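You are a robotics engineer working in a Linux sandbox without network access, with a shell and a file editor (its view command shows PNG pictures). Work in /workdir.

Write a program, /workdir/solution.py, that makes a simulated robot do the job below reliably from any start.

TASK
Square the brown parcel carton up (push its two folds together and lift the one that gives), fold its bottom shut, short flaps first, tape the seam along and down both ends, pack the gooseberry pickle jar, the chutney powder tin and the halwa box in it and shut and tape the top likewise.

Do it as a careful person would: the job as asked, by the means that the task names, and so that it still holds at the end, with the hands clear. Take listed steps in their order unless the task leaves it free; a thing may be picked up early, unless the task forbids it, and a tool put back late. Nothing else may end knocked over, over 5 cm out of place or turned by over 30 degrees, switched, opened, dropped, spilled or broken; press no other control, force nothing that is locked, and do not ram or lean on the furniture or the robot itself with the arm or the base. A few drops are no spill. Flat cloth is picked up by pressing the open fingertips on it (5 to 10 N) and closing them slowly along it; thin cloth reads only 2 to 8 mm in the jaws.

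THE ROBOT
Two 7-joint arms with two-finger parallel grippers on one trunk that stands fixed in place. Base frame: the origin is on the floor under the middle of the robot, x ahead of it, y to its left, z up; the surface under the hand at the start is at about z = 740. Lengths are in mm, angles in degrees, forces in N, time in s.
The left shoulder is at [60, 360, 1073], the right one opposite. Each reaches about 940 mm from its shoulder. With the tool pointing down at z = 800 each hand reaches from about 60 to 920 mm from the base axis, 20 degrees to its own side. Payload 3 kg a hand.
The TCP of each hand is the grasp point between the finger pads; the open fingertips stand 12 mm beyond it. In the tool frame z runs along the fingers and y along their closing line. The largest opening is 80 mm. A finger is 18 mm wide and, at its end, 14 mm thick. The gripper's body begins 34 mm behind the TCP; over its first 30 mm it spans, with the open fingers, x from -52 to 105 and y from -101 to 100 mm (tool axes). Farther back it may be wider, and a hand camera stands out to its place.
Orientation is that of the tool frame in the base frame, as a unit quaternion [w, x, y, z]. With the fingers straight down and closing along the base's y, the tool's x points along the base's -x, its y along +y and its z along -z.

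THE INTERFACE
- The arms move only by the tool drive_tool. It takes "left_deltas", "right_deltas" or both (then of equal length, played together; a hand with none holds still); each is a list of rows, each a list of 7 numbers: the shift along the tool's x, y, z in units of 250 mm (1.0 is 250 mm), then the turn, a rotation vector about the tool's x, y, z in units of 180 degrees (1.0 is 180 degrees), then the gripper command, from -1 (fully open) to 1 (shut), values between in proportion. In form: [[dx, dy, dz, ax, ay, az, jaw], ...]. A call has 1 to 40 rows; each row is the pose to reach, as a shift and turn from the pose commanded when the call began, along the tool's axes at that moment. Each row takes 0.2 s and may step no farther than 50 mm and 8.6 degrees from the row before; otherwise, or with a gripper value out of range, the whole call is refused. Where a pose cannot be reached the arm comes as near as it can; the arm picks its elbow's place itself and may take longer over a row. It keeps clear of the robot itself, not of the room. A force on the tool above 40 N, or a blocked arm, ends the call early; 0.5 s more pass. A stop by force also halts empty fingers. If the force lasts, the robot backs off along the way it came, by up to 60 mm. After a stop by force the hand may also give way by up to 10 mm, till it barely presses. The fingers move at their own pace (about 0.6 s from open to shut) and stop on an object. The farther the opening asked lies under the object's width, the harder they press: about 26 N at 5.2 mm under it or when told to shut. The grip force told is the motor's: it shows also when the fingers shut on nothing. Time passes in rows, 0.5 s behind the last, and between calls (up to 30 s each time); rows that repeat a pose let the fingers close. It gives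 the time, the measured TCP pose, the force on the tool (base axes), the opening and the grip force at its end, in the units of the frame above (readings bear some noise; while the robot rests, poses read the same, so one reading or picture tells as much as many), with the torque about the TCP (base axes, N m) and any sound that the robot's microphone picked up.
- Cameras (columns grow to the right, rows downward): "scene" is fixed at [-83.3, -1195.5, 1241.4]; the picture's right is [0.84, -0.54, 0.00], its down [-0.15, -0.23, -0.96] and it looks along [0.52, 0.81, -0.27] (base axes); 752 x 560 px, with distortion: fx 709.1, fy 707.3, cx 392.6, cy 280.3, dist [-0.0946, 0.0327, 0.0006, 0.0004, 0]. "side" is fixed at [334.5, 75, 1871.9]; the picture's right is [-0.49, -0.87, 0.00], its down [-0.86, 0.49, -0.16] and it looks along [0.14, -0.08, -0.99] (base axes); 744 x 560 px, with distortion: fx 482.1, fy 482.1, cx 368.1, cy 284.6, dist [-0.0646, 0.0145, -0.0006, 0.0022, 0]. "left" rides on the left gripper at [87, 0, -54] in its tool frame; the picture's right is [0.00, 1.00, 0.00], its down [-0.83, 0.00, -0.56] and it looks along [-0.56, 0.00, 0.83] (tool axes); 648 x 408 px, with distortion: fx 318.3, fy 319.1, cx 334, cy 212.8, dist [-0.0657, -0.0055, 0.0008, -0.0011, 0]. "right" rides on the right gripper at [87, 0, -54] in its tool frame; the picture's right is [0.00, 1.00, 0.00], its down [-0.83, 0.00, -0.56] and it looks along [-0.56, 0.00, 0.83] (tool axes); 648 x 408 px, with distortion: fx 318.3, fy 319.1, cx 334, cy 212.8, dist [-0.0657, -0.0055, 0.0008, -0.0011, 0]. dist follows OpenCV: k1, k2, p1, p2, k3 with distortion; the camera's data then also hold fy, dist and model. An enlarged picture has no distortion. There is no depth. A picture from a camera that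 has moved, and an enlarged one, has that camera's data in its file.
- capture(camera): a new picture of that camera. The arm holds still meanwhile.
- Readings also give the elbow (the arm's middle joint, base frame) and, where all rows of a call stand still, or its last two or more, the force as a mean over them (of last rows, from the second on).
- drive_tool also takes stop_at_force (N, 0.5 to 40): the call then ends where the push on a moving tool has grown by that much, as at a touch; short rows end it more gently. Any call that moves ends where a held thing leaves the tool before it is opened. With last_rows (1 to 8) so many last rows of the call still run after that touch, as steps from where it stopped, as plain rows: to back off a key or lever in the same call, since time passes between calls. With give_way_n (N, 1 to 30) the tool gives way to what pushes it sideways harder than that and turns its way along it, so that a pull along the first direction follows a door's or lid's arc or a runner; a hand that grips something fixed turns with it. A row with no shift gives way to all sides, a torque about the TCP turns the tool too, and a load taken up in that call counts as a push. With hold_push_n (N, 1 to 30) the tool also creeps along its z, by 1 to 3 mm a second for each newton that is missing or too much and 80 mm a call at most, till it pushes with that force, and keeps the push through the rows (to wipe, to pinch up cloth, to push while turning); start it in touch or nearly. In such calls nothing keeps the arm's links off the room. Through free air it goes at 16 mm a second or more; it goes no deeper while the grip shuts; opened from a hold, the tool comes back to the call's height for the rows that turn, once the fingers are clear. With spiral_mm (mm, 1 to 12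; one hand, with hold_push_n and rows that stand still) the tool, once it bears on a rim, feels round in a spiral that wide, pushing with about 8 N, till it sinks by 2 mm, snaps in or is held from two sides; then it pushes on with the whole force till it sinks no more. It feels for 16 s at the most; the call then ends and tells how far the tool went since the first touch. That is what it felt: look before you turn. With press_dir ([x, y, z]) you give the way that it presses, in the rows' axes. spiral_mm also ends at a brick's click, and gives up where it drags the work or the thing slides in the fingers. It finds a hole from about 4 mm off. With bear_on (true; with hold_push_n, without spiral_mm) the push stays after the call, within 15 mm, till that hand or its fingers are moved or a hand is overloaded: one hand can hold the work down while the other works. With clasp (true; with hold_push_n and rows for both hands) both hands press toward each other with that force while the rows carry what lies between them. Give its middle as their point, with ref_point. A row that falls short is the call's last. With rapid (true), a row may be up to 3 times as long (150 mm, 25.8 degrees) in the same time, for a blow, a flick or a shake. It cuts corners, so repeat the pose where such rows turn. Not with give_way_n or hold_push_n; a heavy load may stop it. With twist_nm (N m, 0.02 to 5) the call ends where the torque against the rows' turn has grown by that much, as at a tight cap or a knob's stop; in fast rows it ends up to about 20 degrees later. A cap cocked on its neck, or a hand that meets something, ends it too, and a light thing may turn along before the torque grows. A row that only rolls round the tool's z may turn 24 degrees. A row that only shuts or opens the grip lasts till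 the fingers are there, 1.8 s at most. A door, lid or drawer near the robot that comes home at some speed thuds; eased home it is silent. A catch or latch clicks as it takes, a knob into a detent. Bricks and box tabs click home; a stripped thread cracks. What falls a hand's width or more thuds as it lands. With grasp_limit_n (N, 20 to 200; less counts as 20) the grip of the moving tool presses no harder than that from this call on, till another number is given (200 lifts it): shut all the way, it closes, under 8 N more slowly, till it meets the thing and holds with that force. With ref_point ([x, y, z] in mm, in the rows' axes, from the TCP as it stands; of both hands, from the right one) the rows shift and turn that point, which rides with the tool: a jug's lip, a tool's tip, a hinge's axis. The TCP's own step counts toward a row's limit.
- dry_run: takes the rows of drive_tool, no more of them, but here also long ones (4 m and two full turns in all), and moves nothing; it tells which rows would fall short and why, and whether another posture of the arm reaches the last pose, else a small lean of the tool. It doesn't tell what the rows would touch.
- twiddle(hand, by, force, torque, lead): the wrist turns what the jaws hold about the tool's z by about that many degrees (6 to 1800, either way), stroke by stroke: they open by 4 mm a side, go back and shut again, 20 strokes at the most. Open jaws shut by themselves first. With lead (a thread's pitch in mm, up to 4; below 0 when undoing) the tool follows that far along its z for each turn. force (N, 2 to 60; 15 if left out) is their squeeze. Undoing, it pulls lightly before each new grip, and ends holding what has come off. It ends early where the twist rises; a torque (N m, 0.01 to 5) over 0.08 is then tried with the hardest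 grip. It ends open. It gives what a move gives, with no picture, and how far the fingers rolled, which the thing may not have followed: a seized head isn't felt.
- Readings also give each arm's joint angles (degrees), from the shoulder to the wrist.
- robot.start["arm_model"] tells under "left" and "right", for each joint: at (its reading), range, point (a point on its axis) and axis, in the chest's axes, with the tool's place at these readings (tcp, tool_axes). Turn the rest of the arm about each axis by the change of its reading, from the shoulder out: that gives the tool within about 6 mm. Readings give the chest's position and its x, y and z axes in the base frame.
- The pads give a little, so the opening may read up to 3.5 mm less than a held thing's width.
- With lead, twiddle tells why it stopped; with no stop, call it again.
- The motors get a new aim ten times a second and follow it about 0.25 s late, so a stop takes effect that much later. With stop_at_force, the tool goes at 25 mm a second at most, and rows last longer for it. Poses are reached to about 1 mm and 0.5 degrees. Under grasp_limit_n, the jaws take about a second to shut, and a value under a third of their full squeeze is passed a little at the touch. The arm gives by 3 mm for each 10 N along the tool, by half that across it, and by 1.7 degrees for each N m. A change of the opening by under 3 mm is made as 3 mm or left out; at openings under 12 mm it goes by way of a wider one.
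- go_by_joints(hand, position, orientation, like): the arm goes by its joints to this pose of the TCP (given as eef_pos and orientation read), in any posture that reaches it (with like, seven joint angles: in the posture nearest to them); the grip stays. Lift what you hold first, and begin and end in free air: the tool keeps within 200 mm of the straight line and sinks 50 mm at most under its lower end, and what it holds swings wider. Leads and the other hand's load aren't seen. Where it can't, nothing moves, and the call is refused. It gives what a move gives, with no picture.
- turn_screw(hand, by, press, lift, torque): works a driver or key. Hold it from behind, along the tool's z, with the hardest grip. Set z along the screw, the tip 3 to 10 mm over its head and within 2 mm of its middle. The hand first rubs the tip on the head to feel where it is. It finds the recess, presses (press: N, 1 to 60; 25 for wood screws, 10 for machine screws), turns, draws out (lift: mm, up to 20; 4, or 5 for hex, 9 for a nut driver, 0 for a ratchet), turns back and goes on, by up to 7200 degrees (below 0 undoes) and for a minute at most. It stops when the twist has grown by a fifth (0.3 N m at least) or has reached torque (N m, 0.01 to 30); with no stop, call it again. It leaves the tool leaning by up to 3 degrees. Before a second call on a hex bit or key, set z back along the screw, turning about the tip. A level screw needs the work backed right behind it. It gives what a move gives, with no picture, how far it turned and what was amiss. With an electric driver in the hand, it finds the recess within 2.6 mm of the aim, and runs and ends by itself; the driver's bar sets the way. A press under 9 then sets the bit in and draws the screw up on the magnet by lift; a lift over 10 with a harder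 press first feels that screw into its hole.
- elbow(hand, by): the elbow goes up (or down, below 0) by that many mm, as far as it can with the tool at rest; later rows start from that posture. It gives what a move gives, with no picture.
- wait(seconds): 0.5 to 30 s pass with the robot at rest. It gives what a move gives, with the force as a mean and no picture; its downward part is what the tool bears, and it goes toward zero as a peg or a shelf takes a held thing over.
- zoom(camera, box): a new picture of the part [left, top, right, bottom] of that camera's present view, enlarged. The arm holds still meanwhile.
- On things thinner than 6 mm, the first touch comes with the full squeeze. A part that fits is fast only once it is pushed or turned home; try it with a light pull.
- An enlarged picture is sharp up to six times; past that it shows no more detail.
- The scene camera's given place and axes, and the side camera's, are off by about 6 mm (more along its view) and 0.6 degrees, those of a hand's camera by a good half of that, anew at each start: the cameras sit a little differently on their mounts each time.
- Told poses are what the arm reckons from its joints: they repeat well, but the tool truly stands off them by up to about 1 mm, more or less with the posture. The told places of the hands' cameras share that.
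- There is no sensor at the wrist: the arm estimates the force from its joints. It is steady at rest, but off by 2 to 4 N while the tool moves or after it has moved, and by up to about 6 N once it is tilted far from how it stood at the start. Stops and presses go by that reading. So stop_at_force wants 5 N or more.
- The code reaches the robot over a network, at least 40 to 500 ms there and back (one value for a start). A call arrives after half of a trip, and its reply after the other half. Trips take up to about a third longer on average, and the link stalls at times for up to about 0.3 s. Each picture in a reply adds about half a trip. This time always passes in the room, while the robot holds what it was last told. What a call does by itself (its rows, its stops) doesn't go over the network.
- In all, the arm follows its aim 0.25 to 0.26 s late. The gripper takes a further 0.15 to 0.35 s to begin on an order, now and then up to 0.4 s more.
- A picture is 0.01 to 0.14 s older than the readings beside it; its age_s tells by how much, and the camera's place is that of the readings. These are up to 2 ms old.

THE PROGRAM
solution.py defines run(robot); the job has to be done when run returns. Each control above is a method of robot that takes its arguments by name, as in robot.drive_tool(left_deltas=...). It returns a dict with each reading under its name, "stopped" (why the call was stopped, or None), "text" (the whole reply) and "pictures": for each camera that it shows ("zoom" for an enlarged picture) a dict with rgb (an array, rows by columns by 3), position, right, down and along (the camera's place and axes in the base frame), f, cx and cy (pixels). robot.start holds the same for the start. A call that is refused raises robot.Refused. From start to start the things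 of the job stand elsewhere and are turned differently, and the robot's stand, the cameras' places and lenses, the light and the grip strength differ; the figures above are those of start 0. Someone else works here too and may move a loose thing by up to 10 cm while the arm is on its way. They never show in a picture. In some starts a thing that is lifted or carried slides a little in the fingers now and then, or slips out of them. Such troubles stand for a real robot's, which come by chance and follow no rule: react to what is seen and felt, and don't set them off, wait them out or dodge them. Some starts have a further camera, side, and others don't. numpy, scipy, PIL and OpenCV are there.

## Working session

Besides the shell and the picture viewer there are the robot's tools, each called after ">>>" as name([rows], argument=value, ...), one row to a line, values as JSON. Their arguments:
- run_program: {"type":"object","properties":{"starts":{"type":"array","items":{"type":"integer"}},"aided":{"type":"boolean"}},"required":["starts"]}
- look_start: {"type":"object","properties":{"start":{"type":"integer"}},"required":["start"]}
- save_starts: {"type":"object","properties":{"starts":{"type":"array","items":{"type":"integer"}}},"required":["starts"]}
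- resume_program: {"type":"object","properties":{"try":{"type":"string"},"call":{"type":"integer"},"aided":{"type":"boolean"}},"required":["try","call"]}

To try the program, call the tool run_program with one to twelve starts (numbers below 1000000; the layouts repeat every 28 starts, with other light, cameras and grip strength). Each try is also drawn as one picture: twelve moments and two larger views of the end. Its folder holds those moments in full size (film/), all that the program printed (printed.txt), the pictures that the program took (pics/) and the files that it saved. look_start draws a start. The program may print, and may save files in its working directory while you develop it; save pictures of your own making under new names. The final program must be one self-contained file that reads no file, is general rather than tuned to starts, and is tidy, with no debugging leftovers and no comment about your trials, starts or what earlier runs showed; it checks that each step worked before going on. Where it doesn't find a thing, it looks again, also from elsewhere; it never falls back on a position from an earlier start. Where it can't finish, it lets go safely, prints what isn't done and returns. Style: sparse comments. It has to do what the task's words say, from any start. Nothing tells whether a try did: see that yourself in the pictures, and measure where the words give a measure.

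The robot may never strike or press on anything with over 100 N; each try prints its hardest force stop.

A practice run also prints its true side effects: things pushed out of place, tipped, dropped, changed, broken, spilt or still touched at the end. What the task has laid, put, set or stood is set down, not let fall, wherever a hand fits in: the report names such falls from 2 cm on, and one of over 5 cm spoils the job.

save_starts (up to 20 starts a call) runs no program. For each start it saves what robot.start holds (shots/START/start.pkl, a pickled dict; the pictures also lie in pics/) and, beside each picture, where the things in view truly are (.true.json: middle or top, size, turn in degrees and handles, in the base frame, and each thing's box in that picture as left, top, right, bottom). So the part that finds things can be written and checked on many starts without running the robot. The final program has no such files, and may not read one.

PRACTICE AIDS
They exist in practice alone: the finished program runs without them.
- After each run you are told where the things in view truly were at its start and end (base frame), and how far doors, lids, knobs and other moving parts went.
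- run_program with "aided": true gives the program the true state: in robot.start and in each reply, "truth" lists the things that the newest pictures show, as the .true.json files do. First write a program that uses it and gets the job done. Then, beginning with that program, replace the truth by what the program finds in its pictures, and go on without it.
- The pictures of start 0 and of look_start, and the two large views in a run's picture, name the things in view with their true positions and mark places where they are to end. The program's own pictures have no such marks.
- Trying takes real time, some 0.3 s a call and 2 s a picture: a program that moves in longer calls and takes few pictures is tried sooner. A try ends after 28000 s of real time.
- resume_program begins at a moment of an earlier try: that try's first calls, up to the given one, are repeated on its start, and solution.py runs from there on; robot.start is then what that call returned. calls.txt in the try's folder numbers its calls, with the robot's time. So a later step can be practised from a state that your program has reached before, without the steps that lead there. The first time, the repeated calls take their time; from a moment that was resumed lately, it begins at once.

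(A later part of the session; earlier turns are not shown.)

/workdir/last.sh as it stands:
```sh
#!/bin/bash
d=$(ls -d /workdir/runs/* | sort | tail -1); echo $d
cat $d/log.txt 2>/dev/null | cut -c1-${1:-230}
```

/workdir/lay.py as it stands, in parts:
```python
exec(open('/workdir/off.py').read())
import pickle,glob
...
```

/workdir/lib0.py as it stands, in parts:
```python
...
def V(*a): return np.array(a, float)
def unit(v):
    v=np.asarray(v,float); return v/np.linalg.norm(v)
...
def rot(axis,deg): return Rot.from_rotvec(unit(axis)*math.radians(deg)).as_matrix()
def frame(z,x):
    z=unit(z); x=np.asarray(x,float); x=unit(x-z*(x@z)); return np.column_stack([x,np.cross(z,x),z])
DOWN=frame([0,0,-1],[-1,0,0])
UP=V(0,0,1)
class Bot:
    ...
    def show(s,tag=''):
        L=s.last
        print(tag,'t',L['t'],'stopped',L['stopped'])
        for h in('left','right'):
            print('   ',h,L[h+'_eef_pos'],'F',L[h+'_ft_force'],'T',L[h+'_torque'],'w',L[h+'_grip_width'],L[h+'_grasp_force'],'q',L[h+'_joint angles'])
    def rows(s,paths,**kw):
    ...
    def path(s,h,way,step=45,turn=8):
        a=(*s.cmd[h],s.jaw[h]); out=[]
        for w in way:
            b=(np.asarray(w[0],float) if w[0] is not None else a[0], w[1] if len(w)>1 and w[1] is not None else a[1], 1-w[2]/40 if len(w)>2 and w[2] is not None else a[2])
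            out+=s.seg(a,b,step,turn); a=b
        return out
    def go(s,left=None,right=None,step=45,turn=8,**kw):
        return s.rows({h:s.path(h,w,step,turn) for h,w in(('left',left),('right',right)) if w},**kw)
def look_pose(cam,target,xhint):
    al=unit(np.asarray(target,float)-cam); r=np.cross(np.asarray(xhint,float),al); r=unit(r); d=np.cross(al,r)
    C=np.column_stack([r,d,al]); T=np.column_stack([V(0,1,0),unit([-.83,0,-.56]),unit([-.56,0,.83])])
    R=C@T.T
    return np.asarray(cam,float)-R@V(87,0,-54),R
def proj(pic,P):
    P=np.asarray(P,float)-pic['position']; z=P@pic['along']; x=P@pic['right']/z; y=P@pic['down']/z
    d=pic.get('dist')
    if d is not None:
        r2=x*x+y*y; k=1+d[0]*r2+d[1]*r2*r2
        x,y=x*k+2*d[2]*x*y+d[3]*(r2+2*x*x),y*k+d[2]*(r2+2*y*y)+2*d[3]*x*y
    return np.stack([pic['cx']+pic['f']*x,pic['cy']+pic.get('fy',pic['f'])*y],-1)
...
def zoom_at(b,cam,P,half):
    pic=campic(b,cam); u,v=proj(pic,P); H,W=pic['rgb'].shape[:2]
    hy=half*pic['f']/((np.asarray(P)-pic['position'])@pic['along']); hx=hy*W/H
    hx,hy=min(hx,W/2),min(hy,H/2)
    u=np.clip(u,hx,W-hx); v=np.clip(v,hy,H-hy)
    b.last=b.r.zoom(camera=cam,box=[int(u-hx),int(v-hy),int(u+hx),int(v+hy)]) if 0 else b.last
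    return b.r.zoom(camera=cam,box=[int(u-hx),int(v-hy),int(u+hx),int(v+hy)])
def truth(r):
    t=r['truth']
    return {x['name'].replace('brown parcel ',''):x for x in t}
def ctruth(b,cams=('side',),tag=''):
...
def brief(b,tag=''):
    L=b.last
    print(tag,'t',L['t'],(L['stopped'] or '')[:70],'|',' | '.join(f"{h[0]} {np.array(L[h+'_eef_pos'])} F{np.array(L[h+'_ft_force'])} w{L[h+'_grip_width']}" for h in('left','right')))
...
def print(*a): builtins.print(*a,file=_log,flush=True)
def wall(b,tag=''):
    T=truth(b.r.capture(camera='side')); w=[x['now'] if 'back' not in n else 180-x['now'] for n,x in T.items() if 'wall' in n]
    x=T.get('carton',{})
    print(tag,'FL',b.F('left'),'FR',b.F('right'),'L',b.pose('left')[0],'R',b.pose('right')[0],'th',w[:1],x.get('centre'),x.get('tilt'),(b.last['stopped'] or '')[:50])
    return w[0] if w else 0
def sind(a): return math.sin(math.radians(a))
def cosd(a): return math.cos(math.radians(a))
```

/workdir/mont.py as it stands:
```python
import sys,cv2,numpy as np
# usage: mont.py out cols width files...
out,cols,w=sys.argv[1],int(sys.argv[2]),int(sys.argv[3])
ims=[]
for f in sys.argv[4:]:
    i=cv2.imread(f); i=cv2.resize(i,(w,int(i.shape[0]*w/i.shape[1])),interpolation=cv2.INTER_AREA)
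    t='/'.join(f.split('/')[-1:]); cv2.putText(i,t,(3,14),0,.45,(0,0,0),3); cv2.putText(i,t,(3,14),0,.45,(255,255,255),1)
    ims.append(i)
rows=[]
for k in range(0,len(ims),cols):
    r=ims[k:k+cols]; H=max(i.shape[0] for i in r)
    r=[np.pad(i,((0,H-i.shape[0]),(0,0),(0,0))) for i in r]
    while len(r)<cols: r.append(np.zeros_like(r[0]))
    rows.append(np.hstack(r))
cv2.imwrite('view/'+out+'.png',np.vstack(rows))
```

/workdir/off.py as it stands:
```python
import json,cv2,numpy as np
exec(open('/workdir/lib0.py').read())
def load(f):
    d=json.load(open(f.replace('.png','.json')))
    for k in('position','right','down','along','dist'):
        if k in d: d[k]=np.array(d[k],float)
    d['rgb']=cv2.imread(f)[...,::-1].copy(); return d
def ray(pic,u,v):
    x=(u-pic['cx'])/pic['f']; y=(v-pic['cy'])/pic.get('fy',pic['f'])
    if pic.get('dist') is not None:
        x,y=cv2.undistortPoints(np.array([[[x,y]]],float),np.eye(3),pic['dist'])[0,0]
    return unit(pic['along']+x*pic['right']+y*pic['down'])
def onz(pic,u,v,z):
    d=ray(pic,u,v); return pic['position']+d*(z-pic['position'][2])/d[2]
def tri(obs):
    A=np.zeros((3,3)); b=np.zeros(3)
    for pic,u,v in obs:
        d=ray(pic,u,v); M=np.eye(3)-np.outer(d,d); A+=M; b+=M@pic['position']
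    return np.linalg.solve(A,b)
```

View /workdir/view/a.png

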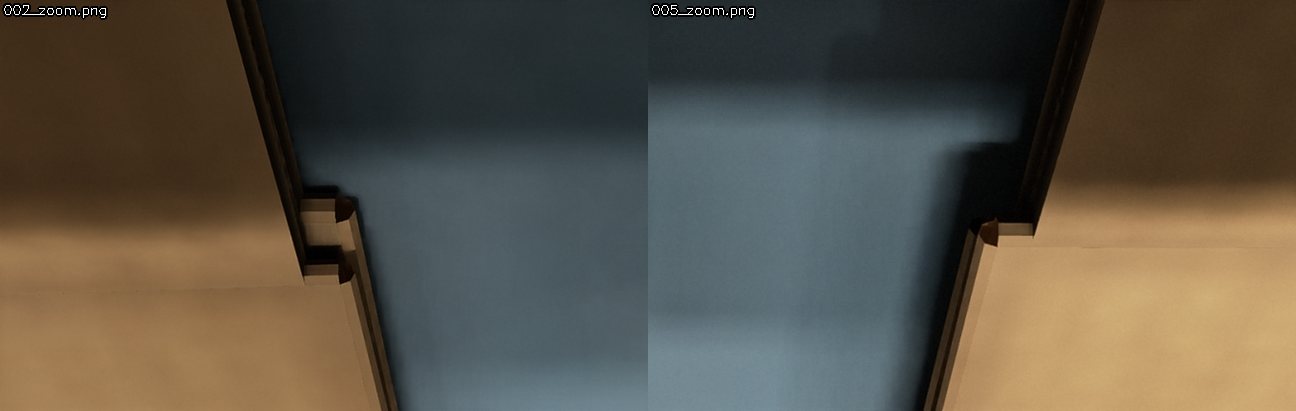

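```bash
cd /workdir; cat > exp1.py <<'EOF'
def run(robot):
    b=Bot(robot); T=truth(robot.start)
    yaw=T['carton inside']['yaw']; ex=rot(UP,yaw)@V(1,0,0); ez=np.cross(UP,ex)
    c=V(*T['carton inside']['top'])+45*ez; c[2]=740
    def L(s,z,tl):
        R=frame(ex*sind(tl)-UP*cosd(tl),ex); return c+ex*s+UP*(z+18*sind(tl))-R@V(9,0,12),R
    def Rr(s,z,tr=0):
        R=frame(-ex*sind(tr)-UP*cosd(tr),-ex); return c+ex*s+UP*z-R@V(9,0,12),R
    b.go(left=[(*L(-110,60,8),50),L(-110,15,8)],right=[(*Rr(250,60),50),Rr(250,15)])
    b.go(left=[L(-110,0,8),L(-101,0,8)],right=[Rr(250,9.5),Rr(241,9.5)],step=5)
    b.go(left=[L(-94,0,8)],right=[Rr(234,10.5)],step=2); wall(b)
    def at(th):
        k=float(np.interp(th,[2,8,20,40],[6,6,3,1])); tl=float(np.interp(th,[12,30,60,90,120],[8,25,50,70,78]))
        sh=float(np.interp(th,[30,90],[0,60]))
        return L(-100+k+sh+np.interp(th,[12,30,60,90],[0,3,3,0]),np.interp(th,[12,30],[0,3]),tl),Rr(100+140*cosd(th)-k+sh+4*sind(th),5.5+140*sind(th)-np.interp(th,[8,40],[0,10]),0)
    last=2
    for th in(8,15,25,35,45,60,75,90,60,45,30,20):
        ths=np.linspace(last,th,int(abs(th-last)/2)+2)[1:]; last=th
        b.rows({'left':[(*at(t)[0],-.25) for t in ths],'right':[(*at(t)[1],-.25) for t in ths]}); wall(b,th)
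        if b.last['stopped']: break
        if th==90: zoom_at(b,'scene',c+UP*50+ex*50,220)
    b.go(right=[(b.cmd['right'][0]+ex*70,)],step=15); wall(b)
    robot.wait(seconds=10); wall(b); ctruth(b)
EOF
cat lib0.py exp1.py > solution.py
```

```text
(no output)
```

>>> run_program(starts=[21], aided=true)

```text
start 21: the program ran to its end; ended at 34 s after 25 calls; force stops 1, the hardest at 40 N; side effects: parcel left is still touched; picture: runs/008_start21/film.png
truly, at the start (base frame, mm): brown parcel carton middle [490.0, -10.0, 742.0], turned -90.0 degrees; gooseberry pickle jar middle [606.0, 249.0, 782.0], turned 59.0 degrees; brown parcel carton inside top [445.0, -10.0, 813.0], turned -90.0 degrees; chutney powder tin middle [529.0, 295.0, 783.0], turned 59.0 degrees; halwa box middle [452.0, 341.0, 778.0], turned 59.0 degrees; brown parcel carton back wall middle [490.0, -150.0, 751.0], turned to 178.0 degrees (shut 90.0, open 0.0); brown parcel carton left wall middle [490.0, 20.0, 748.0], turned to 2.0 degrees (shut 90.0, open 0.0); brown parcel carton back bottom flap middle [404.0, -150.0, 751.0], turned to 0.0 degrees (shut 90.0, open 0.0); brown parcel carton right wall middle [490.0, -180.0, 744.0], turned to 2.0 degrees (shut 90.0, open 0.0); brown parcel carton front bottom flap middle [404.0, -10.0, 742.0], turned to 0.0 degrees (shut 90.0, open 0.0); brown parcel carton back top flap middle [576.0, -150.0, 751.0], turned to 0.0 degrees (shut 90.0, open 0.0); brown parcel carton left bottom flap middle [408.0, 20.0, 748.0], turned to 0.0 degrees (shut 90.0, open 0.0); brown parcel carton front top flap middle [576.0, -10.0, 742.0], turned to 0.0 degrees (shut 90.0, open 0.0); brown parcel carton right bottom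 flap middle [408.0, -180.0, 744.0], turned to -0.0 degrees (shut 90.0, open 0.0); brown parcel carton left top flap middle [572.0, 20.0, 748.0], turned to 0.0 degrees (shut 90.0, open 0.0); food board middle [529.0, 295.0, 744.0], turned 59.0 degrees
truly, at the end (base frame, mm): brown parcel carton middle [492.0, -51.0, 751.0], turned -90.0 degrees; gooseberry pickle jar middle [606.0, 249.0, 782.0], turned 59.0 degrees; brown parcel carton inside top [447.0, -58.0, 823.0], turned -90.0 degrees; chutney powder tin middle [529.0, 295.0, 783.0], turned 59.0 degrees; halwa box middle [452.0, 341.0, 778.0], turned 59.0 degrees; brown parcel carton left wall middle [492.0, -16.0, 792.0], turned to 28.8 degrees (shut 90.0, open 0.0); brown parcel carton left top flap middle [575.0, -16.0, 792.0], turned to 0.0 degrees (shut 90.0, open 0.0); brown parcel carton back wall middle [491.0, -180.0, 811.0], turned to 151.2 degrees (shut 90.0, open 0.0); brown parcel carton left bottom flap middle [410.0, -15.0, 792.0], turned to 0.0 degrees (shut 90.0, open 0.0); brown parcel carton right wall middle [491.0, -216.0, 770.0], turned to 28.8 degrees (shut 90.0, open 0.0); brown parcel carton front top flap middle [578.0, -52.0, 751.0], turned to 0.0 degrees (shut 90.0, open 0.0); brown parcel carton front bottom flap middle [406.0, -51.0, 751.0], turned to 0.1 degrees (shut 90.0, open 0.0); brown parcel carton back top flap middle [577.0, -181.0, 811.0], turned to 0.0 degrees (shut 90.0, open 0.0); brown parcel carton back bottom flap middle [405.0, -180.0, 811.0], turned to 0.0 degrees (shut 90.0, open 0.0); brown parcel carton right top flap middle [573.0, -217.0, 770.0], turned to -0.0 degrees (shut 90.0, open 0.0); brown parcel carton right bottom flap middle [408.0, -216.0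, 770.0], turned to -0.0 degrees (shut 90.0, open 0.0)
truly, parts that move: brown parcel carton back wall turns from 90 (shut) to 0 (open) degrees: 178 at the start, 100.4 to 178 on the way, 151.2 at the end; brown parcel carton left wall turns from 90 (shut) to 0 (open) degrees: 2 at the start, 2 to 79.6 on the way, 28.8 at the end; brown parcel carton back bottom flap turns from 90 (shut) to 0 (open) degrees: 0 at the start, 0 to 0 on the way, 0 at the end; brown parcel carton right wall turns from 90 (shut) to 0 (open) degrees: 2 at the start, 2 to 79.6 on the way, 28.8 at the end; brown parcel carton front bottom flap turns from 90 (shut) to 0 (open) degrees: 0 at the start, 0 to 0.1 on the way, 0.1 at the end; brown parcel carton back top flap turns from 90 (shut) to 0 (open) degrees: 0 at the start, 0 to 0 on the way, 0 at the end; brown parcel carton left bottom flap turns from 90 (shut) to 0 (open) degrees: 0 at the start, 0 to 0 on the way, 0 at the end; brown parcel carton front top flap turns from 90 (shut) to 0 (open) degrees: 0 at the start, 0 to 0 on the way, 0 at the end
```

```bash
cd /workdir; ./last.sh
```

```text
/workdir/runs/008_start21
 FL [ 0.2 13.9  2.5] FR [  0.5 -13.5  -0.8] L [490.5 100.1 753.1] R [ 489.9 -258.5  761.5] th [2.1] [489.0, -10.0, 742.0] 0 
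8 FL [ 0.2 13.5  2.6] FR [  0.3 -13.8  -0.9] L [490.4 100.  753.1] R [ 490.1 -257.1  776.5] th [8.3] [489.0, -10.0, 742.0] 0 
15 FL [-0.2 11.1  1.3] FR [ -0.2 -10.9   1. ] L [490.6 100.3 753.5] R [ 490.4 -254.6  790.6] th [14.6] [489.0, -10.0, 742.0] 0 
25 FL [-0.7  8.4 -1.3] FR [  0.7 -10.4   0.5] L [490.3 101.8 755.8] R [ 489.9 -248.1  811.5] th [24.5] [489.0, -11.0, 744.0] 1 
35 FL [-0.2 10.7 -1.2] FR [-1.5 -9.2  2.8] L [490.6  97.6 757.4] R [ 491.  -243.1  830.4] th [34.4] [490.0, -16.0, 746.0] 2 
45 FL [-0.6 12.5 -0.6] FR [-0.4 -8.6  4. ] L [490.7  89.6 757.5] R [ 490.6 -237.8  848.4] th [44.4] [490.0, -24.0, 747.0] 3 
60 FL [-1.1 14.7  0.7] FR [-1.7 -9.   7.8] L [491.   76.6 757.3] R [ 491.3 -223.7  872.4] th [60.4] [490.0, -38.0, 748.0] 4 
75 FL [-1.2 18.2 13. ] FR [-0.7 -7.1  9.2] L [491.8  65.6 760.2] R [ 491.7 -204.6  887.2] th [75.6] [491.0, -49.0, 751.0] 5 
90 FL [ 2.5  3.1 -0.4] FR [-0.6 -1.3  0.3] L [493.1  65.4 761.9] R [ 492.  -197.   890.2] th [79.6] [492.0, -51.0, 752.0] 6 stopped in row 5 (left hand): the force on the too
 FL [0.7 2.4 1.3] FR [ 0.3  2.1 -2.4] L [492.5  63.5 762.4] R [ 491.3 -267.5  890.1] th [28.8] [492.0, -51.0, 751.0] 6 
 FL [0.7 2.4 1.3] FR [ 0.3  2.1 -2.4] L [492.5  63.5 762.4] R [ 491.3 -267.5  890.1] th [28.8] [492.0, -51.0, 751.0] 6 
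 front [492.0, -51.0, 751.0] yaw -90.0 tilt 6 in [447.0, -58.0, 823.0] -90.0 babo=0.0 bato=0.0 bawa=151.2 frbo=0.1 frto=0.0 lebo=0.0 leto=0.0 lewa=28.8 ribo=-0.0 rito=-0.0 riwa=28.8
```

```bash
cd /workdir; python3 - <<'EOF'
exec(open('/workdir/off.py').read())
D='runs/004_start0/pics/'
a=load(D+'017_left.png'); b=load(D+'019_left.png')
P=V(499.4,-100.2,959.7)
def plane(pic,ax,off):
    H,Z=np.meshgrid(np.arange(-130,130,.4),np.arange(230,-30,-.4))
    pts=P+H[...,None]*V(-1,0,0)+Z[...,None]*UP+V(0,off,0)
    uv=proj(pic,pts).astype(np.float32); im=cv2.remap(pic['rgb'],uv[...,0],uv[...,1],cv2.INTER_CUBIC)[...,::-1].copy()
    for h in range(-120,130,20):
        cv2.line(im,(int((h+130)/.4),0),(int((h+130)/.4),650),(0,255,0) if h else (0,0,255),1); cv2.putText(im,str(h),(int((h+130)/.4),645),0,.4,(0,0,255),1)
    for z in range(-20,230,20):
        cv2.line(im,(0,int((230-z)/.4)),(650,int((230-z)/.4)),(0,255,0) if z else (0,0,255),1); cv2.putText(im,str(-z),(0,int((230-z)/.4)),0,.4,(0,0,255),1)
    return im
cv2.imwrite('view/a.png',np.hstack([plane(a,0,14),plane(b,0,18)]))
EOF
```

```text
(no output)
```

View /workdir/view/a.png

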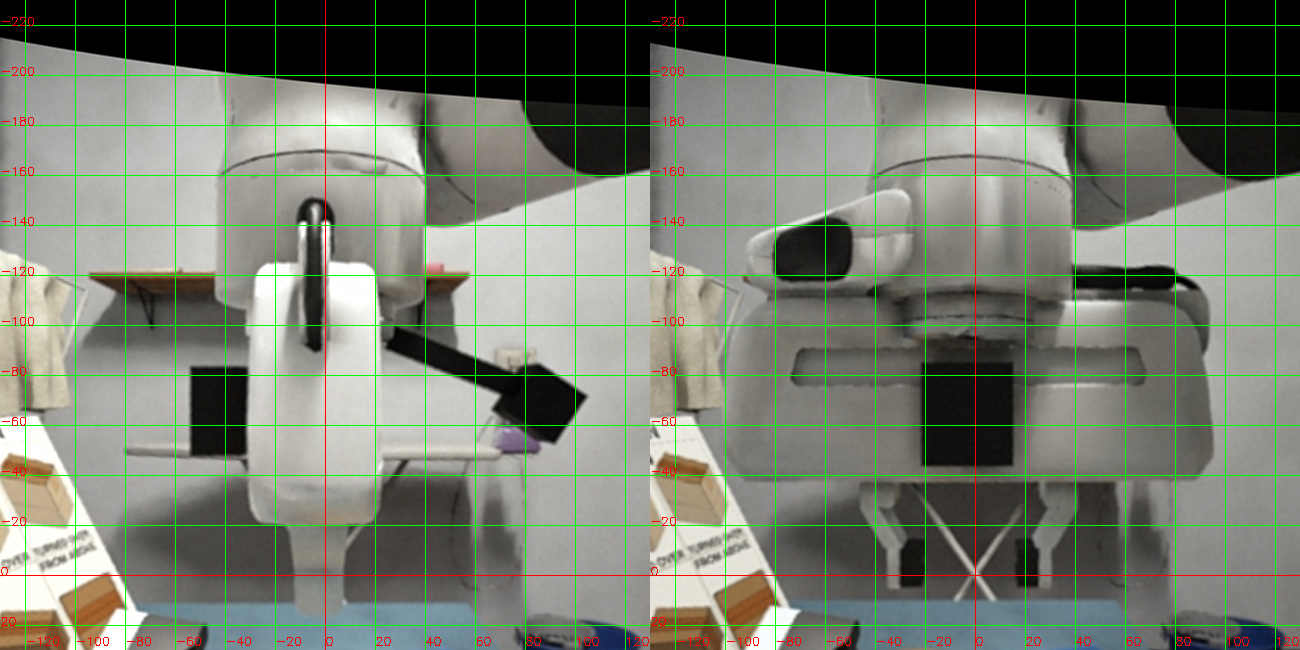

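```bash
cd /workdir; cat > sq.py <<'EOF'
def open_up(b,c,ex,shift=60,top=88):
    def L(s,z,tl):
        R=frame(ex*sind(tl)-UP*cosd(tl),ex); return c+ex*s+UP*(z+18*sind(tl))-R@V(9,0,12),R
    def Rr(s,z,tr=0):
        R=frame(-ex*sind(tr)-UP*cosd(tr),-ex); return c+ex*s+UP*z-R@V(9,0,12),R
    b.go(left=[(*L(-110,120,8),50),L(-110,15,8)],right=[(*Rr(250,120),50),Rr(250,15)])
    b.go(left=[L(-110,0,8),L(-101,0,8)],right=[Rr(250,9.),Rr(241,9.)],step=5)
    b.go(left=[L(-94,0,8)],right=[Rr(234,10.5)],step=2); wall(b)
    def at(th,sh):
        k=float(np.interp(th,[2,8,20,90],[6,6,4,4])); tl=float(np.clip(th-30,8,50))
        g=math.degrees(18*(sind(tl)-sind(8))/200)
        return L(-100+k+sh,np.interp(th,[12,30],[0,1.5]),tl),Rr(100+140*cosd(th-g)-k+sh,5.+140*sind(th-g)-2*(1-cosd(th)),0)
    last=2
    for th in(15,40,60,75,top,70,55,42):
        ths=np.linspace(last,th,int(abs(th-last)/2.5)+2)[1:]
        sh=(lambda t:float(np.interp(t,[30,70],[0,shift]))) if th>last else (lambda t:shift); last=th
        b.rows({'left':[(*at(t,sh(t))[0],-.25) for t in ths],'right':[(*at(t,sh(t))[1],-.25) for t in ths]}); wall(b,th)
        if b.last['stopped']: break
    b.go(right=[(b.cmd['right'][0]+ex*25,)],left=[(b.cmd['left'][0]-ex*20,)],step=8)
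    b.go(right=[(b.cmd['right'][0]+UP*150,)],left=[(b.cmd['left'][0]+UP*250,)])
    return wall(b)
EOF
cat > exp1.py <<'EOF'
def run(robot):
    b=Bot(robot); T=truth(robot.start)
    yaw=T['carton inside']['yaw']; ex=rot(UP,yaw)@V(1,0,0); ez=np.cross(UP,ex)
    c=V(*T['carton inside']['top'])+45*ez; c[2]=740
    th=open_up(b,c,ex)
    T=ctruth(b); c=V(*T['carton inside']['top'])+45*ez; c[2]=740
    h=5.3+140*sind(th); s=140*cosd(th)/2+10
    piv=c+ez*121
    G=c+ex*s-ez*108+UP*h
    def pose(a,p):
        return piv+rot(-ex,a)@(G-piv),frame(ez*cosd(p)-UP*sind(p),-ex)
    p,R=pose(0,35)
    b.go(right=[(V(500,-400,1050),DOWN)])
    b.go(left=[(p-R[:,2]*50+UP*150,R,50),(p-R[:,2]*40,),(p,)]); b.show()
    b.go(left=[(*pose(10,35),30),(*pose(20,35),10),(*pose(30,35),0),pose(35,35)],step=15); b.go(left=[(None,None,0)]*3); brief(b); ctruth(b)
    zoom_at(b,'scene',c+UP*120+ex*50,220)
    b.go(left=[pose(a,a) for a in range(40,91,5)]); b.show(); ctruth(b)
    b.go(left=[(None,None,50)]*5+[(b.cmd['left'][0]+UP*100,)]); T=ctruth(b,('side','scene'))
    for n,x in T.items():
        if 'carton' in n: print(n,{k:v for k,v in x.items() if k not in('name','box','moves','shut_open')})
    zoom_at(b,'scene',c+UP*120+ex*50+ez*150,220)
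EOF
cat lib0.py sq.py exp1.py > solution.py
```

```text
(no output)
```

>>> run_program(starts=[21], aided=true)

```text
start 21: the program ran to its end; ended at 42 s after 36 calls; force stops 0; side effects: none; picture: runs/009_start21/film.png
truly, at the start (base frame, mm): brown parcel carton middle [490.0, -10.0, 742.0], turned -90.0 degrees; gooseberry pickle jar middle [606.0, 249.0, 782.0], turned 59.0 degrees; brown parcel carton inside top [445.0, -10.0, 813.0], turned -90.0 degrees; chutney powder tin middle [529.0, 295.0, 783.0], turned 59.0 degrees; halwa box middle [452.0, 341.0, 778.0], turned 59.0 degrees; brown parcel carton back wall middle [490.0, -150.0, 751.0], turned to 178.0 degrees (shut 90.0, open 0.0); brown parcel carton left wall middle [490.0, 20.0, 748.0], turned to 2.0 degrees (shut 90.0, open 0.0); brown parcel carton back bottom flap middle [404.0, -150.0, 751.0], turned to 0.0 degrees (shut 90.0, open 0.0); brown parcel carton right wall middle [490.0, -180.0, 744.0], turned to 2.0 degrees (shut 90.0, open 0.0); brown parcel carton front bottom flap middle [404.0, -10.0, 742.0], turned to 0.0 degrees (shut 90.0, open 0.0); brown parcel carton back top flap middle [576.0, -150.0, 751.0], turned to 0.0 degrees (shut 90.0, open 0.0); brown parcel carton left bottom flap middle [408.0, 20.0, 748.0], turned to 0.0 degrees (shut 90.0, open 0.0); brown parcel carton front top flap middle [576.0, -10.0, 742.0], turned to 0.0 degrees (shut 90.0, open 0.0); brown parcel carton right bottom flap middle [408.0, -180.0, 744.0], turned to -0.0 degrees (shut 90.0, open 0.0); brown parcel carton left top flap middle [572.0, 20.0, 748.0], turned to 0.0 degrees (shut 90.0, open 0.0); food board middle [529.0, 295.0, 744.0], turned 59.0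 degrees
truly, at the end (base frame, mm): brown parcel carton middle [490.0, -72.0, 742.0], turned -90.0 degrees; gooseberry pickle jar middle [606.0, 249.0, 782.0], turned 59.0 degrees; brown parcel carton inside top [445.0, -72.0, 813.0], turned -90.0 degrees; chutney powder tin middle [529.0, 295.0, 783.0], turned 59.0 degrees; halwa box middle [452.0, 341.0, 778.0], turned 59.0 degrees; brown parcel carton left bottom flap middle [407.0, -27.0, 787.0], turned to 0.0 degrees (shut 90.0, open 0.0); brown parcel carton left wall middle [490.0, -27.0, 787.0], turned to 36.5 degrees (shut 90.0, open 0.0); brown parcel carton left top flap middle [572.0, -27.0, 787.0], turned to 0.0 degrees (shut 90.0, open 0.0); brown parcel carton back bottom flap middle [404.0, -184.0, 829.0], turned to 0.0 degrees (shut 90.0, open 0.0); brown parcel carton back wall middle [490.0, -184.0, 829.0], turned to 143.5 degrees (shut 90.0, open 0.0); brown parcel carton front bottom flap middle [403.0, -72.0, 742.0], turned to 0.1 degrees (shut 90.0, open 0.0); blue tape gun middle [520.0, -380.0, 769.0], turned 10.0 degrees; brown parcel carton back top flap middle [576.0, -184.0, 829.0], turned to 0.0 degrees (shut 90.0, open 0.0); brown parcel carton front top flap middle [576.0, -71.0, 742.0], turned to 0.0 degrees (shut 90.0, open 0.0); brown parcel carton right wall middle [490.0, -229.0, 784.0], turned to 36.5 degrees (shut 90.0, open 0.0); brown parcel carton right bottom flap middle [408.0, -229.0, 784.0], turned to -0.0 degrees (shut 90.0, open 0.0)
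truly, parts that move: brown parcel carton back wall turns from 90 (shut) to 0 (open) degrees: 178 at the start, 89.3 to 178 on the way, 143.5 at the end; brown parcel carton left wall turns from 90 (shut) to 0 (open) degrees: 2 at the start, 2 to 90.7 on the way, 36.5 at the end; brown parcel carton back bottom flap turns from 90 (shut) to 0 (open) degrees: 0 at the start, 0 to 0 on the way, 0 at the end; brown parcel carton right wall turns from 90 (shut) to 0 (open) degrees: 2 at the start, 2 to 90.7 on the way, 36.5 at the end; brown parcel carton front bottom flap turns from 90 (shut) to 0 (open) degrees: 0 at the start, 0 to 0.1 on the way, 0.1 at the end; brown parcel carton back top flap turns from 90 (shut) to 0 (open) degrees: 0 at the start, 0 to 0 on the way, 0 at the end; brown parcel carton left bottom flap turns from 90 (shut) to 0 (open) degrees: 0 at the start, 0 to 0 on the way, 0 at the end; brown parcel carton front top flap turns from 90 (shut) to 0 (open) degrees: 0 at the start, 0 to 0 on the way, 0 at the end
```

```bash
cd /workdir; ./last.sh;  python3 mont.py a 2 648 runs/009*/pics/*zoom.png
```

```text
/workdir/runs/009_start21
 FL [-0.4 15.4  2.7] FR [  0.3 -13.   -0.6] L [490.7 100.1 753.2] R [ 490.5 -258.7  762.1] th [2.4] [490.0, -10.0, 742.0] 0 
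15 FL [ 0.4 11.9  1.2] FR [  1.2 -11.1  -1. ] L [490.4 100.4 753.2] R [ 490.4 -253.6  792.9] th [15.2] [490.0, -10.0, 742.0] 0 
40 FL [ 0.7 11.1 -1.8] FR [ 0.  -7.7  1.8] L [489.9  85.8 754. ] R [ 490.8 -240.8  847.1] th [41.1] [490.0, -26.0, 742.0] 0 
60 FL [ 0.1  7.  -0.9] FR [ 0.3 -4.6  3. ] L [490.  57. 756.] R [ 490.9 -235.2  876.9] th [62.5] [490.0, -57.0, 746.0] 2 
75 FL [ 1.8  4.  -0.4] FR [-1.2 -3.2  2.6] L [490.4  41.3 756.1] R [ 491.2 -219.1  890.3] th [78.1] [490.0, -73.0, 748.0] 3 
88 FL [ 0.3  9.6 -0.3] FR [-0.6 -9.3  3.3] L [491.6  43.6 756.3] R [ 490.5 -190.4  895.4] th [90.7] [491.0, -74.0, 749.0] 4 
70 FL [ 1.4  2.6 -0.6] FR [-0.5 -0.4  4.8] L [490.   41.3 756.5] R [ 490.8 -229.   887.4] th [73.5] [490.0, -74.0, 747.0] 3 
55 FL [ 0.4  6.5 -0.3] FR [-0.3 -4.6  7.7] L [490.4  40.6 756.2] R [ 490.7 -259.6  872. ] th [58.4] [490.0, -73.0, 745.0] 2 
42 FL [ 0.9  8.1 -0.7] FR [-0.1 -7.4  8.7] L [490.2  39.7 754.9] R [ 491.  -281.9  852.4] th [44.9] [490.0, -72.0, 743.0] 1 
 FL [-1.4  0.4 -0.1] FR [ 0.   1.4 -2.8] L [ 490.2   56.8 1005.1] R [ 490.1 -304.5  999.1] th [36.5] [490.0, -72.0, 742.0] 0 
 front [490.0, -72.0, 742.0] yaw -90.0 tilt 0 in [445.0, -72.0, 813.0] -90.0 babo=0.0 bato=0.0 bawa=143.5 frto=0.0 lebo=0.0 leto=0.0 lewa=36.5 ribo=-0.0 rito=-0.0 riwa=36.5
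 t 34.3 stopped None
    left [446.0, -2.0, 1005.0] F [-0.1, -0.2, 0.6] T [-0.15, -0.12, 0.06] w 50.2 0.0 q [-41.4, -42.3, 79.8, 140.7, 90.1, 49.8, 119.0]
    right [500.4, -400.5, 1050.1] F [0.9, 2.4, -1.1] T [-0.24, 0.03, 0.06] w 50.2 0.1 q [22.1, -18.6, -26.2, 139.9, -9.5, 57.3, 2.2]
 t 37.3  | l [ 444.8   -3.5 1005.1] F[-0.9  0.1  1.5] w0.0 | r [ 500.5 -400.4 1050.2] F[ 0.9  2.8 -1.2] w50.2
 front [490.0, -72.0, 742.0] yaw -90.0 tilt 0 in [445.0, -72.0, 813.0] -90.0 babo=0.0 bato=0.0 bawa=143.5 frbo=0.1 frto=0.0 lebo=0.0 leto=0.0 lewa=36.5 ribo=-0.0 riwa=36.5
 t 39.1 stopped None
    left [443.8, -4.7, 1004.3] F [0.8, 0.6, 1.4] T [-0.05, 0.15, -0.09] w 0.0 15.8 q [-41.6, -44.4, 80.0, 140.7, 91.4, 51.5, 118.7]
    right [500.5, -400.4, 1050.2] F [0.2, 2.6, -1.3] T [-0.09, 0.0, 0.0] w 50.2 0.1 q [22.1, -18.6, -26.2, 139.9, -9.5, 57.3, 2.2]
 front [490.0, -72.0, 742.0] yaw -90.0 tilt 0 in [445.0, -72.0, 813.0] -90.0 babo=0.0 bato=0.0 bawa=143.5 frbo=0.1 frto=0.0 lebo=0.0 leto=0.0 lewa=36.5 ribo=-0.0 riwa=36.5
 front [490.0, -72.0, 742.0] yaw -90.0 tilt 0 in [445.0, -72.0, 813.0] -90.0 babo=0.0 bato=0.0 bawa=143.5 frbo=0.1 frto=0.0 lebo=0.0 leto=0.0 lewa=36.5 ribo=-0.0 riwa=36.5
carton {'centre': [490.0, -72.0, 742.0], 'size': [200.0, 101.0, 4.0], 'yaw': -90.0, 'tilt': 0, 'foot_top_z': [740.0, 743.0]}
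carton inside {'top': [445.0, -72.0, 813.0], 'size': [188.0, 128.0], 'yaw': -90.0}
carton left bottom flap {'centre': [407.0, -27.0, 787.0], 'handles': [[380.0, -45.0, 800.0]], 'axis': [0.0, -0.8, 0.6], 'pivot': [443.0, -27.0, 787.0], 'now': 0.0}
carton left wall {'centre': [490.0, -27.0, 787.0], 'axis': [-1.0, 0.0, 0.0], 'pivot': [490.0, -84.0, 827.0], 'now': 36.5}
carton left top flap {'centre': [572.0, -27.0, 787.0], 'handles': [[599.0, -26.0, 787.0]], 'axis': [0.0, 0.8, -0.6], 'pivot': [536.0, -27.0, 787.0], 'now': 0.0}
carton back bottom flap {'centre': [404.0, -184.0, 829.0], 'handles': [[376.0, -217.0, 829.0]], 'axis': [0.0, -1.0, 0.0], 'pivot': [439.0, -184.0, 829.0], 'now': 0.0}
carton back wall {'centre': [490.0, -184.0, 829.0], 'axis': [-1.0, 0.0, 0.0], 'pivot': [490.0, -284.0, 827.0], 'now': 143.5}
carton front bottom flap {'centre': [403.0, -72.0, 742.0], 'handles': [[376.0, -40.0, 742.0]], 'axis': [0.0, 1.0, 0.0], 'pivot': [439.0, -72.0, 742.0], 'now': 0.1}
carton back top flap {'centre': [576.0, -184.0, 829.0], 'handles': [[604.0, -184.0, 829.0]], 'axis': [0.0, 1.0, 0.0], 'pivot': [541.0, -184.0, 829.0], 'now': 0.0}
carton front top flap {'centre': [576.0, -71.0, 742.0], 'handles': [[603.0, -71.0, 742.0]], 'axis': [0.0, -1.0, 0.0], 'pivot': [540.0, -72.0, 742.0], 'now': 0.0}
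carton right wall {'centre': [490.0, -229.0, 784.0], 'axis': [-1.0, 0.0, 0.0], 'pivot': [490.0, -172.0, 743.0], 'now': 36.5}
carton right bottom flap {'centre': [408.0, -229.0, 784.0], 'handles': [[380.0, -211.0, 770.0]], 'axis': [0.0, 0.8, -0.6], 'pivot': [443.0, -229.0, 784.0], 'now': -0.0}
```

View /workdir/view/a.png

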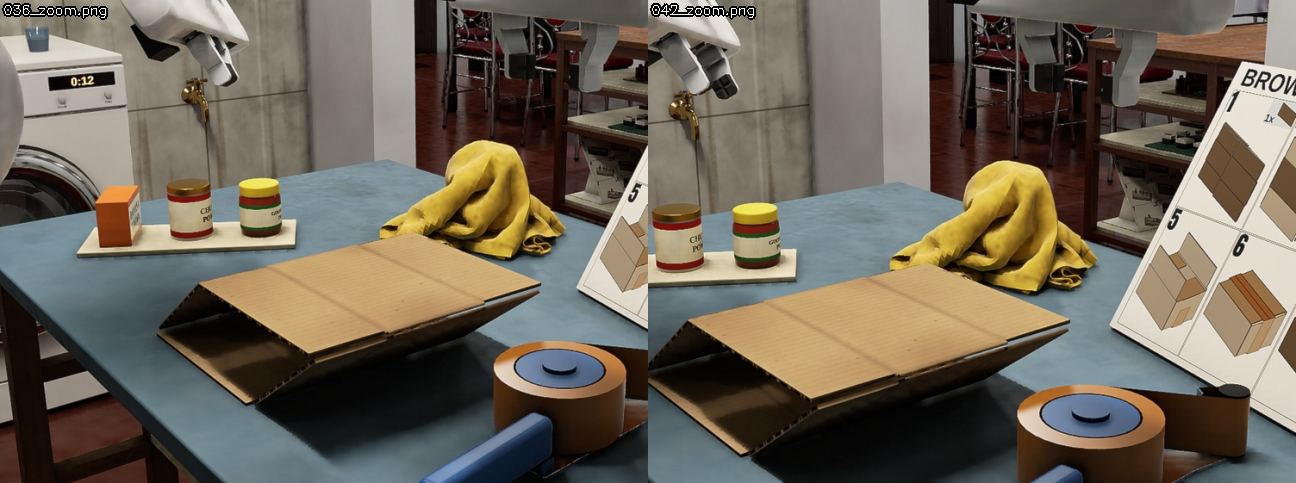

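```bash
cd /workdir; cat > kin.py <<'EOF'
class Arm:
    def __init__(s,start,h):
        m=start['arm_model'][h]; C=np.array(start['chest axes'],float).T; o=np.array(start['chest position'],float)
        s.q0=np.array(m['at'],float); s.lo,s.hi=np.array(m['range'],float).T
        s.pt=np.array(m['point'],float)@C.T+o; s.ax=np.array([unit(C@a) for a in np.array(m['axis'],float)])
        s.tcp=C@np.array(m['tcp'],float)+o; s.R=Rot.from_matrix(C@np.array(m['tool_axes'],float).T).as_matrix()
        s.K=np.array([[[0,-a[2],a[1]],[a[2],0,-a[0]],[-a[1],a[0],0]] for a in s.ax]); s.K2=s.K@s.K
    def fk(s,q):
        a=np.radians(q-s.q0); E=np.eye(3)+np.sin(a)[:,None,None]*s.K+(1-np.cos(a))[:,None,None]*s.K2
        R=np.eye(3); t=np.zeros(3); P=np.empty((7,3)); A=np.empty((7,3))
        for i in range(7):
            P[i]=R@s.pt[i]+t; A[i]=R@s.ax[i]; R=R@E[i]; t=P[i]-R@s.pt[i]
        return R@s.tcp+t,R@s.R,P,A
    def step(s,q,p,R,null=None):
        p0,R0,P,A=s.fk(q)
        J=np.vstack([np.cross(A,p0-P).T/300,A.T]); e=np.r_[(p-p0)/300,cv2.Rodrigues(R@R0.T)[0][:,0]]
        Ji=J.T@np.linalg.inv(J@J.T+1e-4*np.eye(6)); d=Ji@e
        if null is not None: n=np.radians(null); d+=n-Ji@(J@n)
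        d*=min(1,.35/max(1e-9,abs(d).max()))
        return q+np.degrees(d),np.linalg.norm(e)
    def ik(s,q,p,R,n=40,centre=0):
        q=np.array(q,float)
        for _ in range(n):
            u=(2*q-s.lo-s.hi)/(s.hi-s.lo)
            q,e=s.step(q,p,R,-centre*np.sign(u)*abs(u)**5 if centre else None); q=np.clip(q,s.lo,s.hi)
            if e<1e-3 and not centre: break
        return q,e
    def margin(s,q): return float(np.minimum(q-s.lo,s.hi-q).min())
EOF
python3 - <<'EOF'
exec(open('/workdir/off.py').read()); exec(open('/workdir/kin.py').read())
import pickle,sys
def print(*a): sys.stdout.write(' '.join(map(str,a))+'\n')
st=pickle.load(open('shots/0/start.pkl','rb')); A=Arm(st,'right')
class R_: start=st
b=Bot(R_); q=A.q0
def follow(way,q):
    for p,R,j in b.path('right',way,10,2): q,e=A.ik(q,p,R)
    b.cmd['right']=(p,R); return q
N=V(665,-335,768)
act=[[2.5,56.9,-1.1,59.7,1.8,97.5,1.2],[1.1,32.6,-1.9,98.0,0.6,83.6,-1.0],[-0.9,15.3,-3.5,126.1,-1.8,72.7,-3.6],[81.1,60.1,-67.6,124.1,63.9,33.2,67.9],[55.7,34.6,-57.3,132.0,104.7,37.4,-177.0]]
for (cam,xh),a in zip([(V(665,-335,950),V(1,0,0)),(V(560,-365,980),V(1,0,0)),(V(440,-400,980),V(1,0,0)),(V(630,-190,880),V(0,-1,0)),(V(600,-480,880),V(0,1,0))],act):
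    tg=N if cam[0]>590 else V(cam[0],cam[1],740); p,R=look_pose(cam,tg,xh)
    q=follow([(V(*b.cmd['right'][0][:2],1000),None),(V(p[0],p[1],1000),R),(p,R)],q); print(q,a,A.fk(np.array(a))[0]-p); q=np.array(a)
EOF
rm -f log.txt
```

```text
[ 2.6 56.9 -1.2 59.8  1.9 97.3  1.2] [2.5, 56.9, -1.1, 59.7, 1.8, 97.5, 1.2] [-0.2 -0.1  0.9]
[ 1.4 32.5 -2.1 98.1  0.7 83.4 -1. ] [1.1, 32.6, -1.9, 98.0, 0.6, 83.6, -1.0] [-0.2 -0.9  0.3]
[ -0.7  15.2  -3.7 126.3  -1.7  72.4  -3.6] [-0.9, 15.3, -3.5, 126.1, -1.8, 72.7, -3.6] [0.5 0.1 0.3]
[ 50.7  29.2 -40.8 129.5  -9.   15.7 116.8] [81.1, 60.1, -67.6, 124.1, 63.9, 33.2, 67.9] [ 0.3  1.1 -0.4]
[-68.5  43.4  51.6 130.1 -88.9   4.9 -37.4] [55.7, 34.6, -57.3, 132.0, 104.7, 37.4, -177.0] [-1.1 -0.6 -0.8]
```

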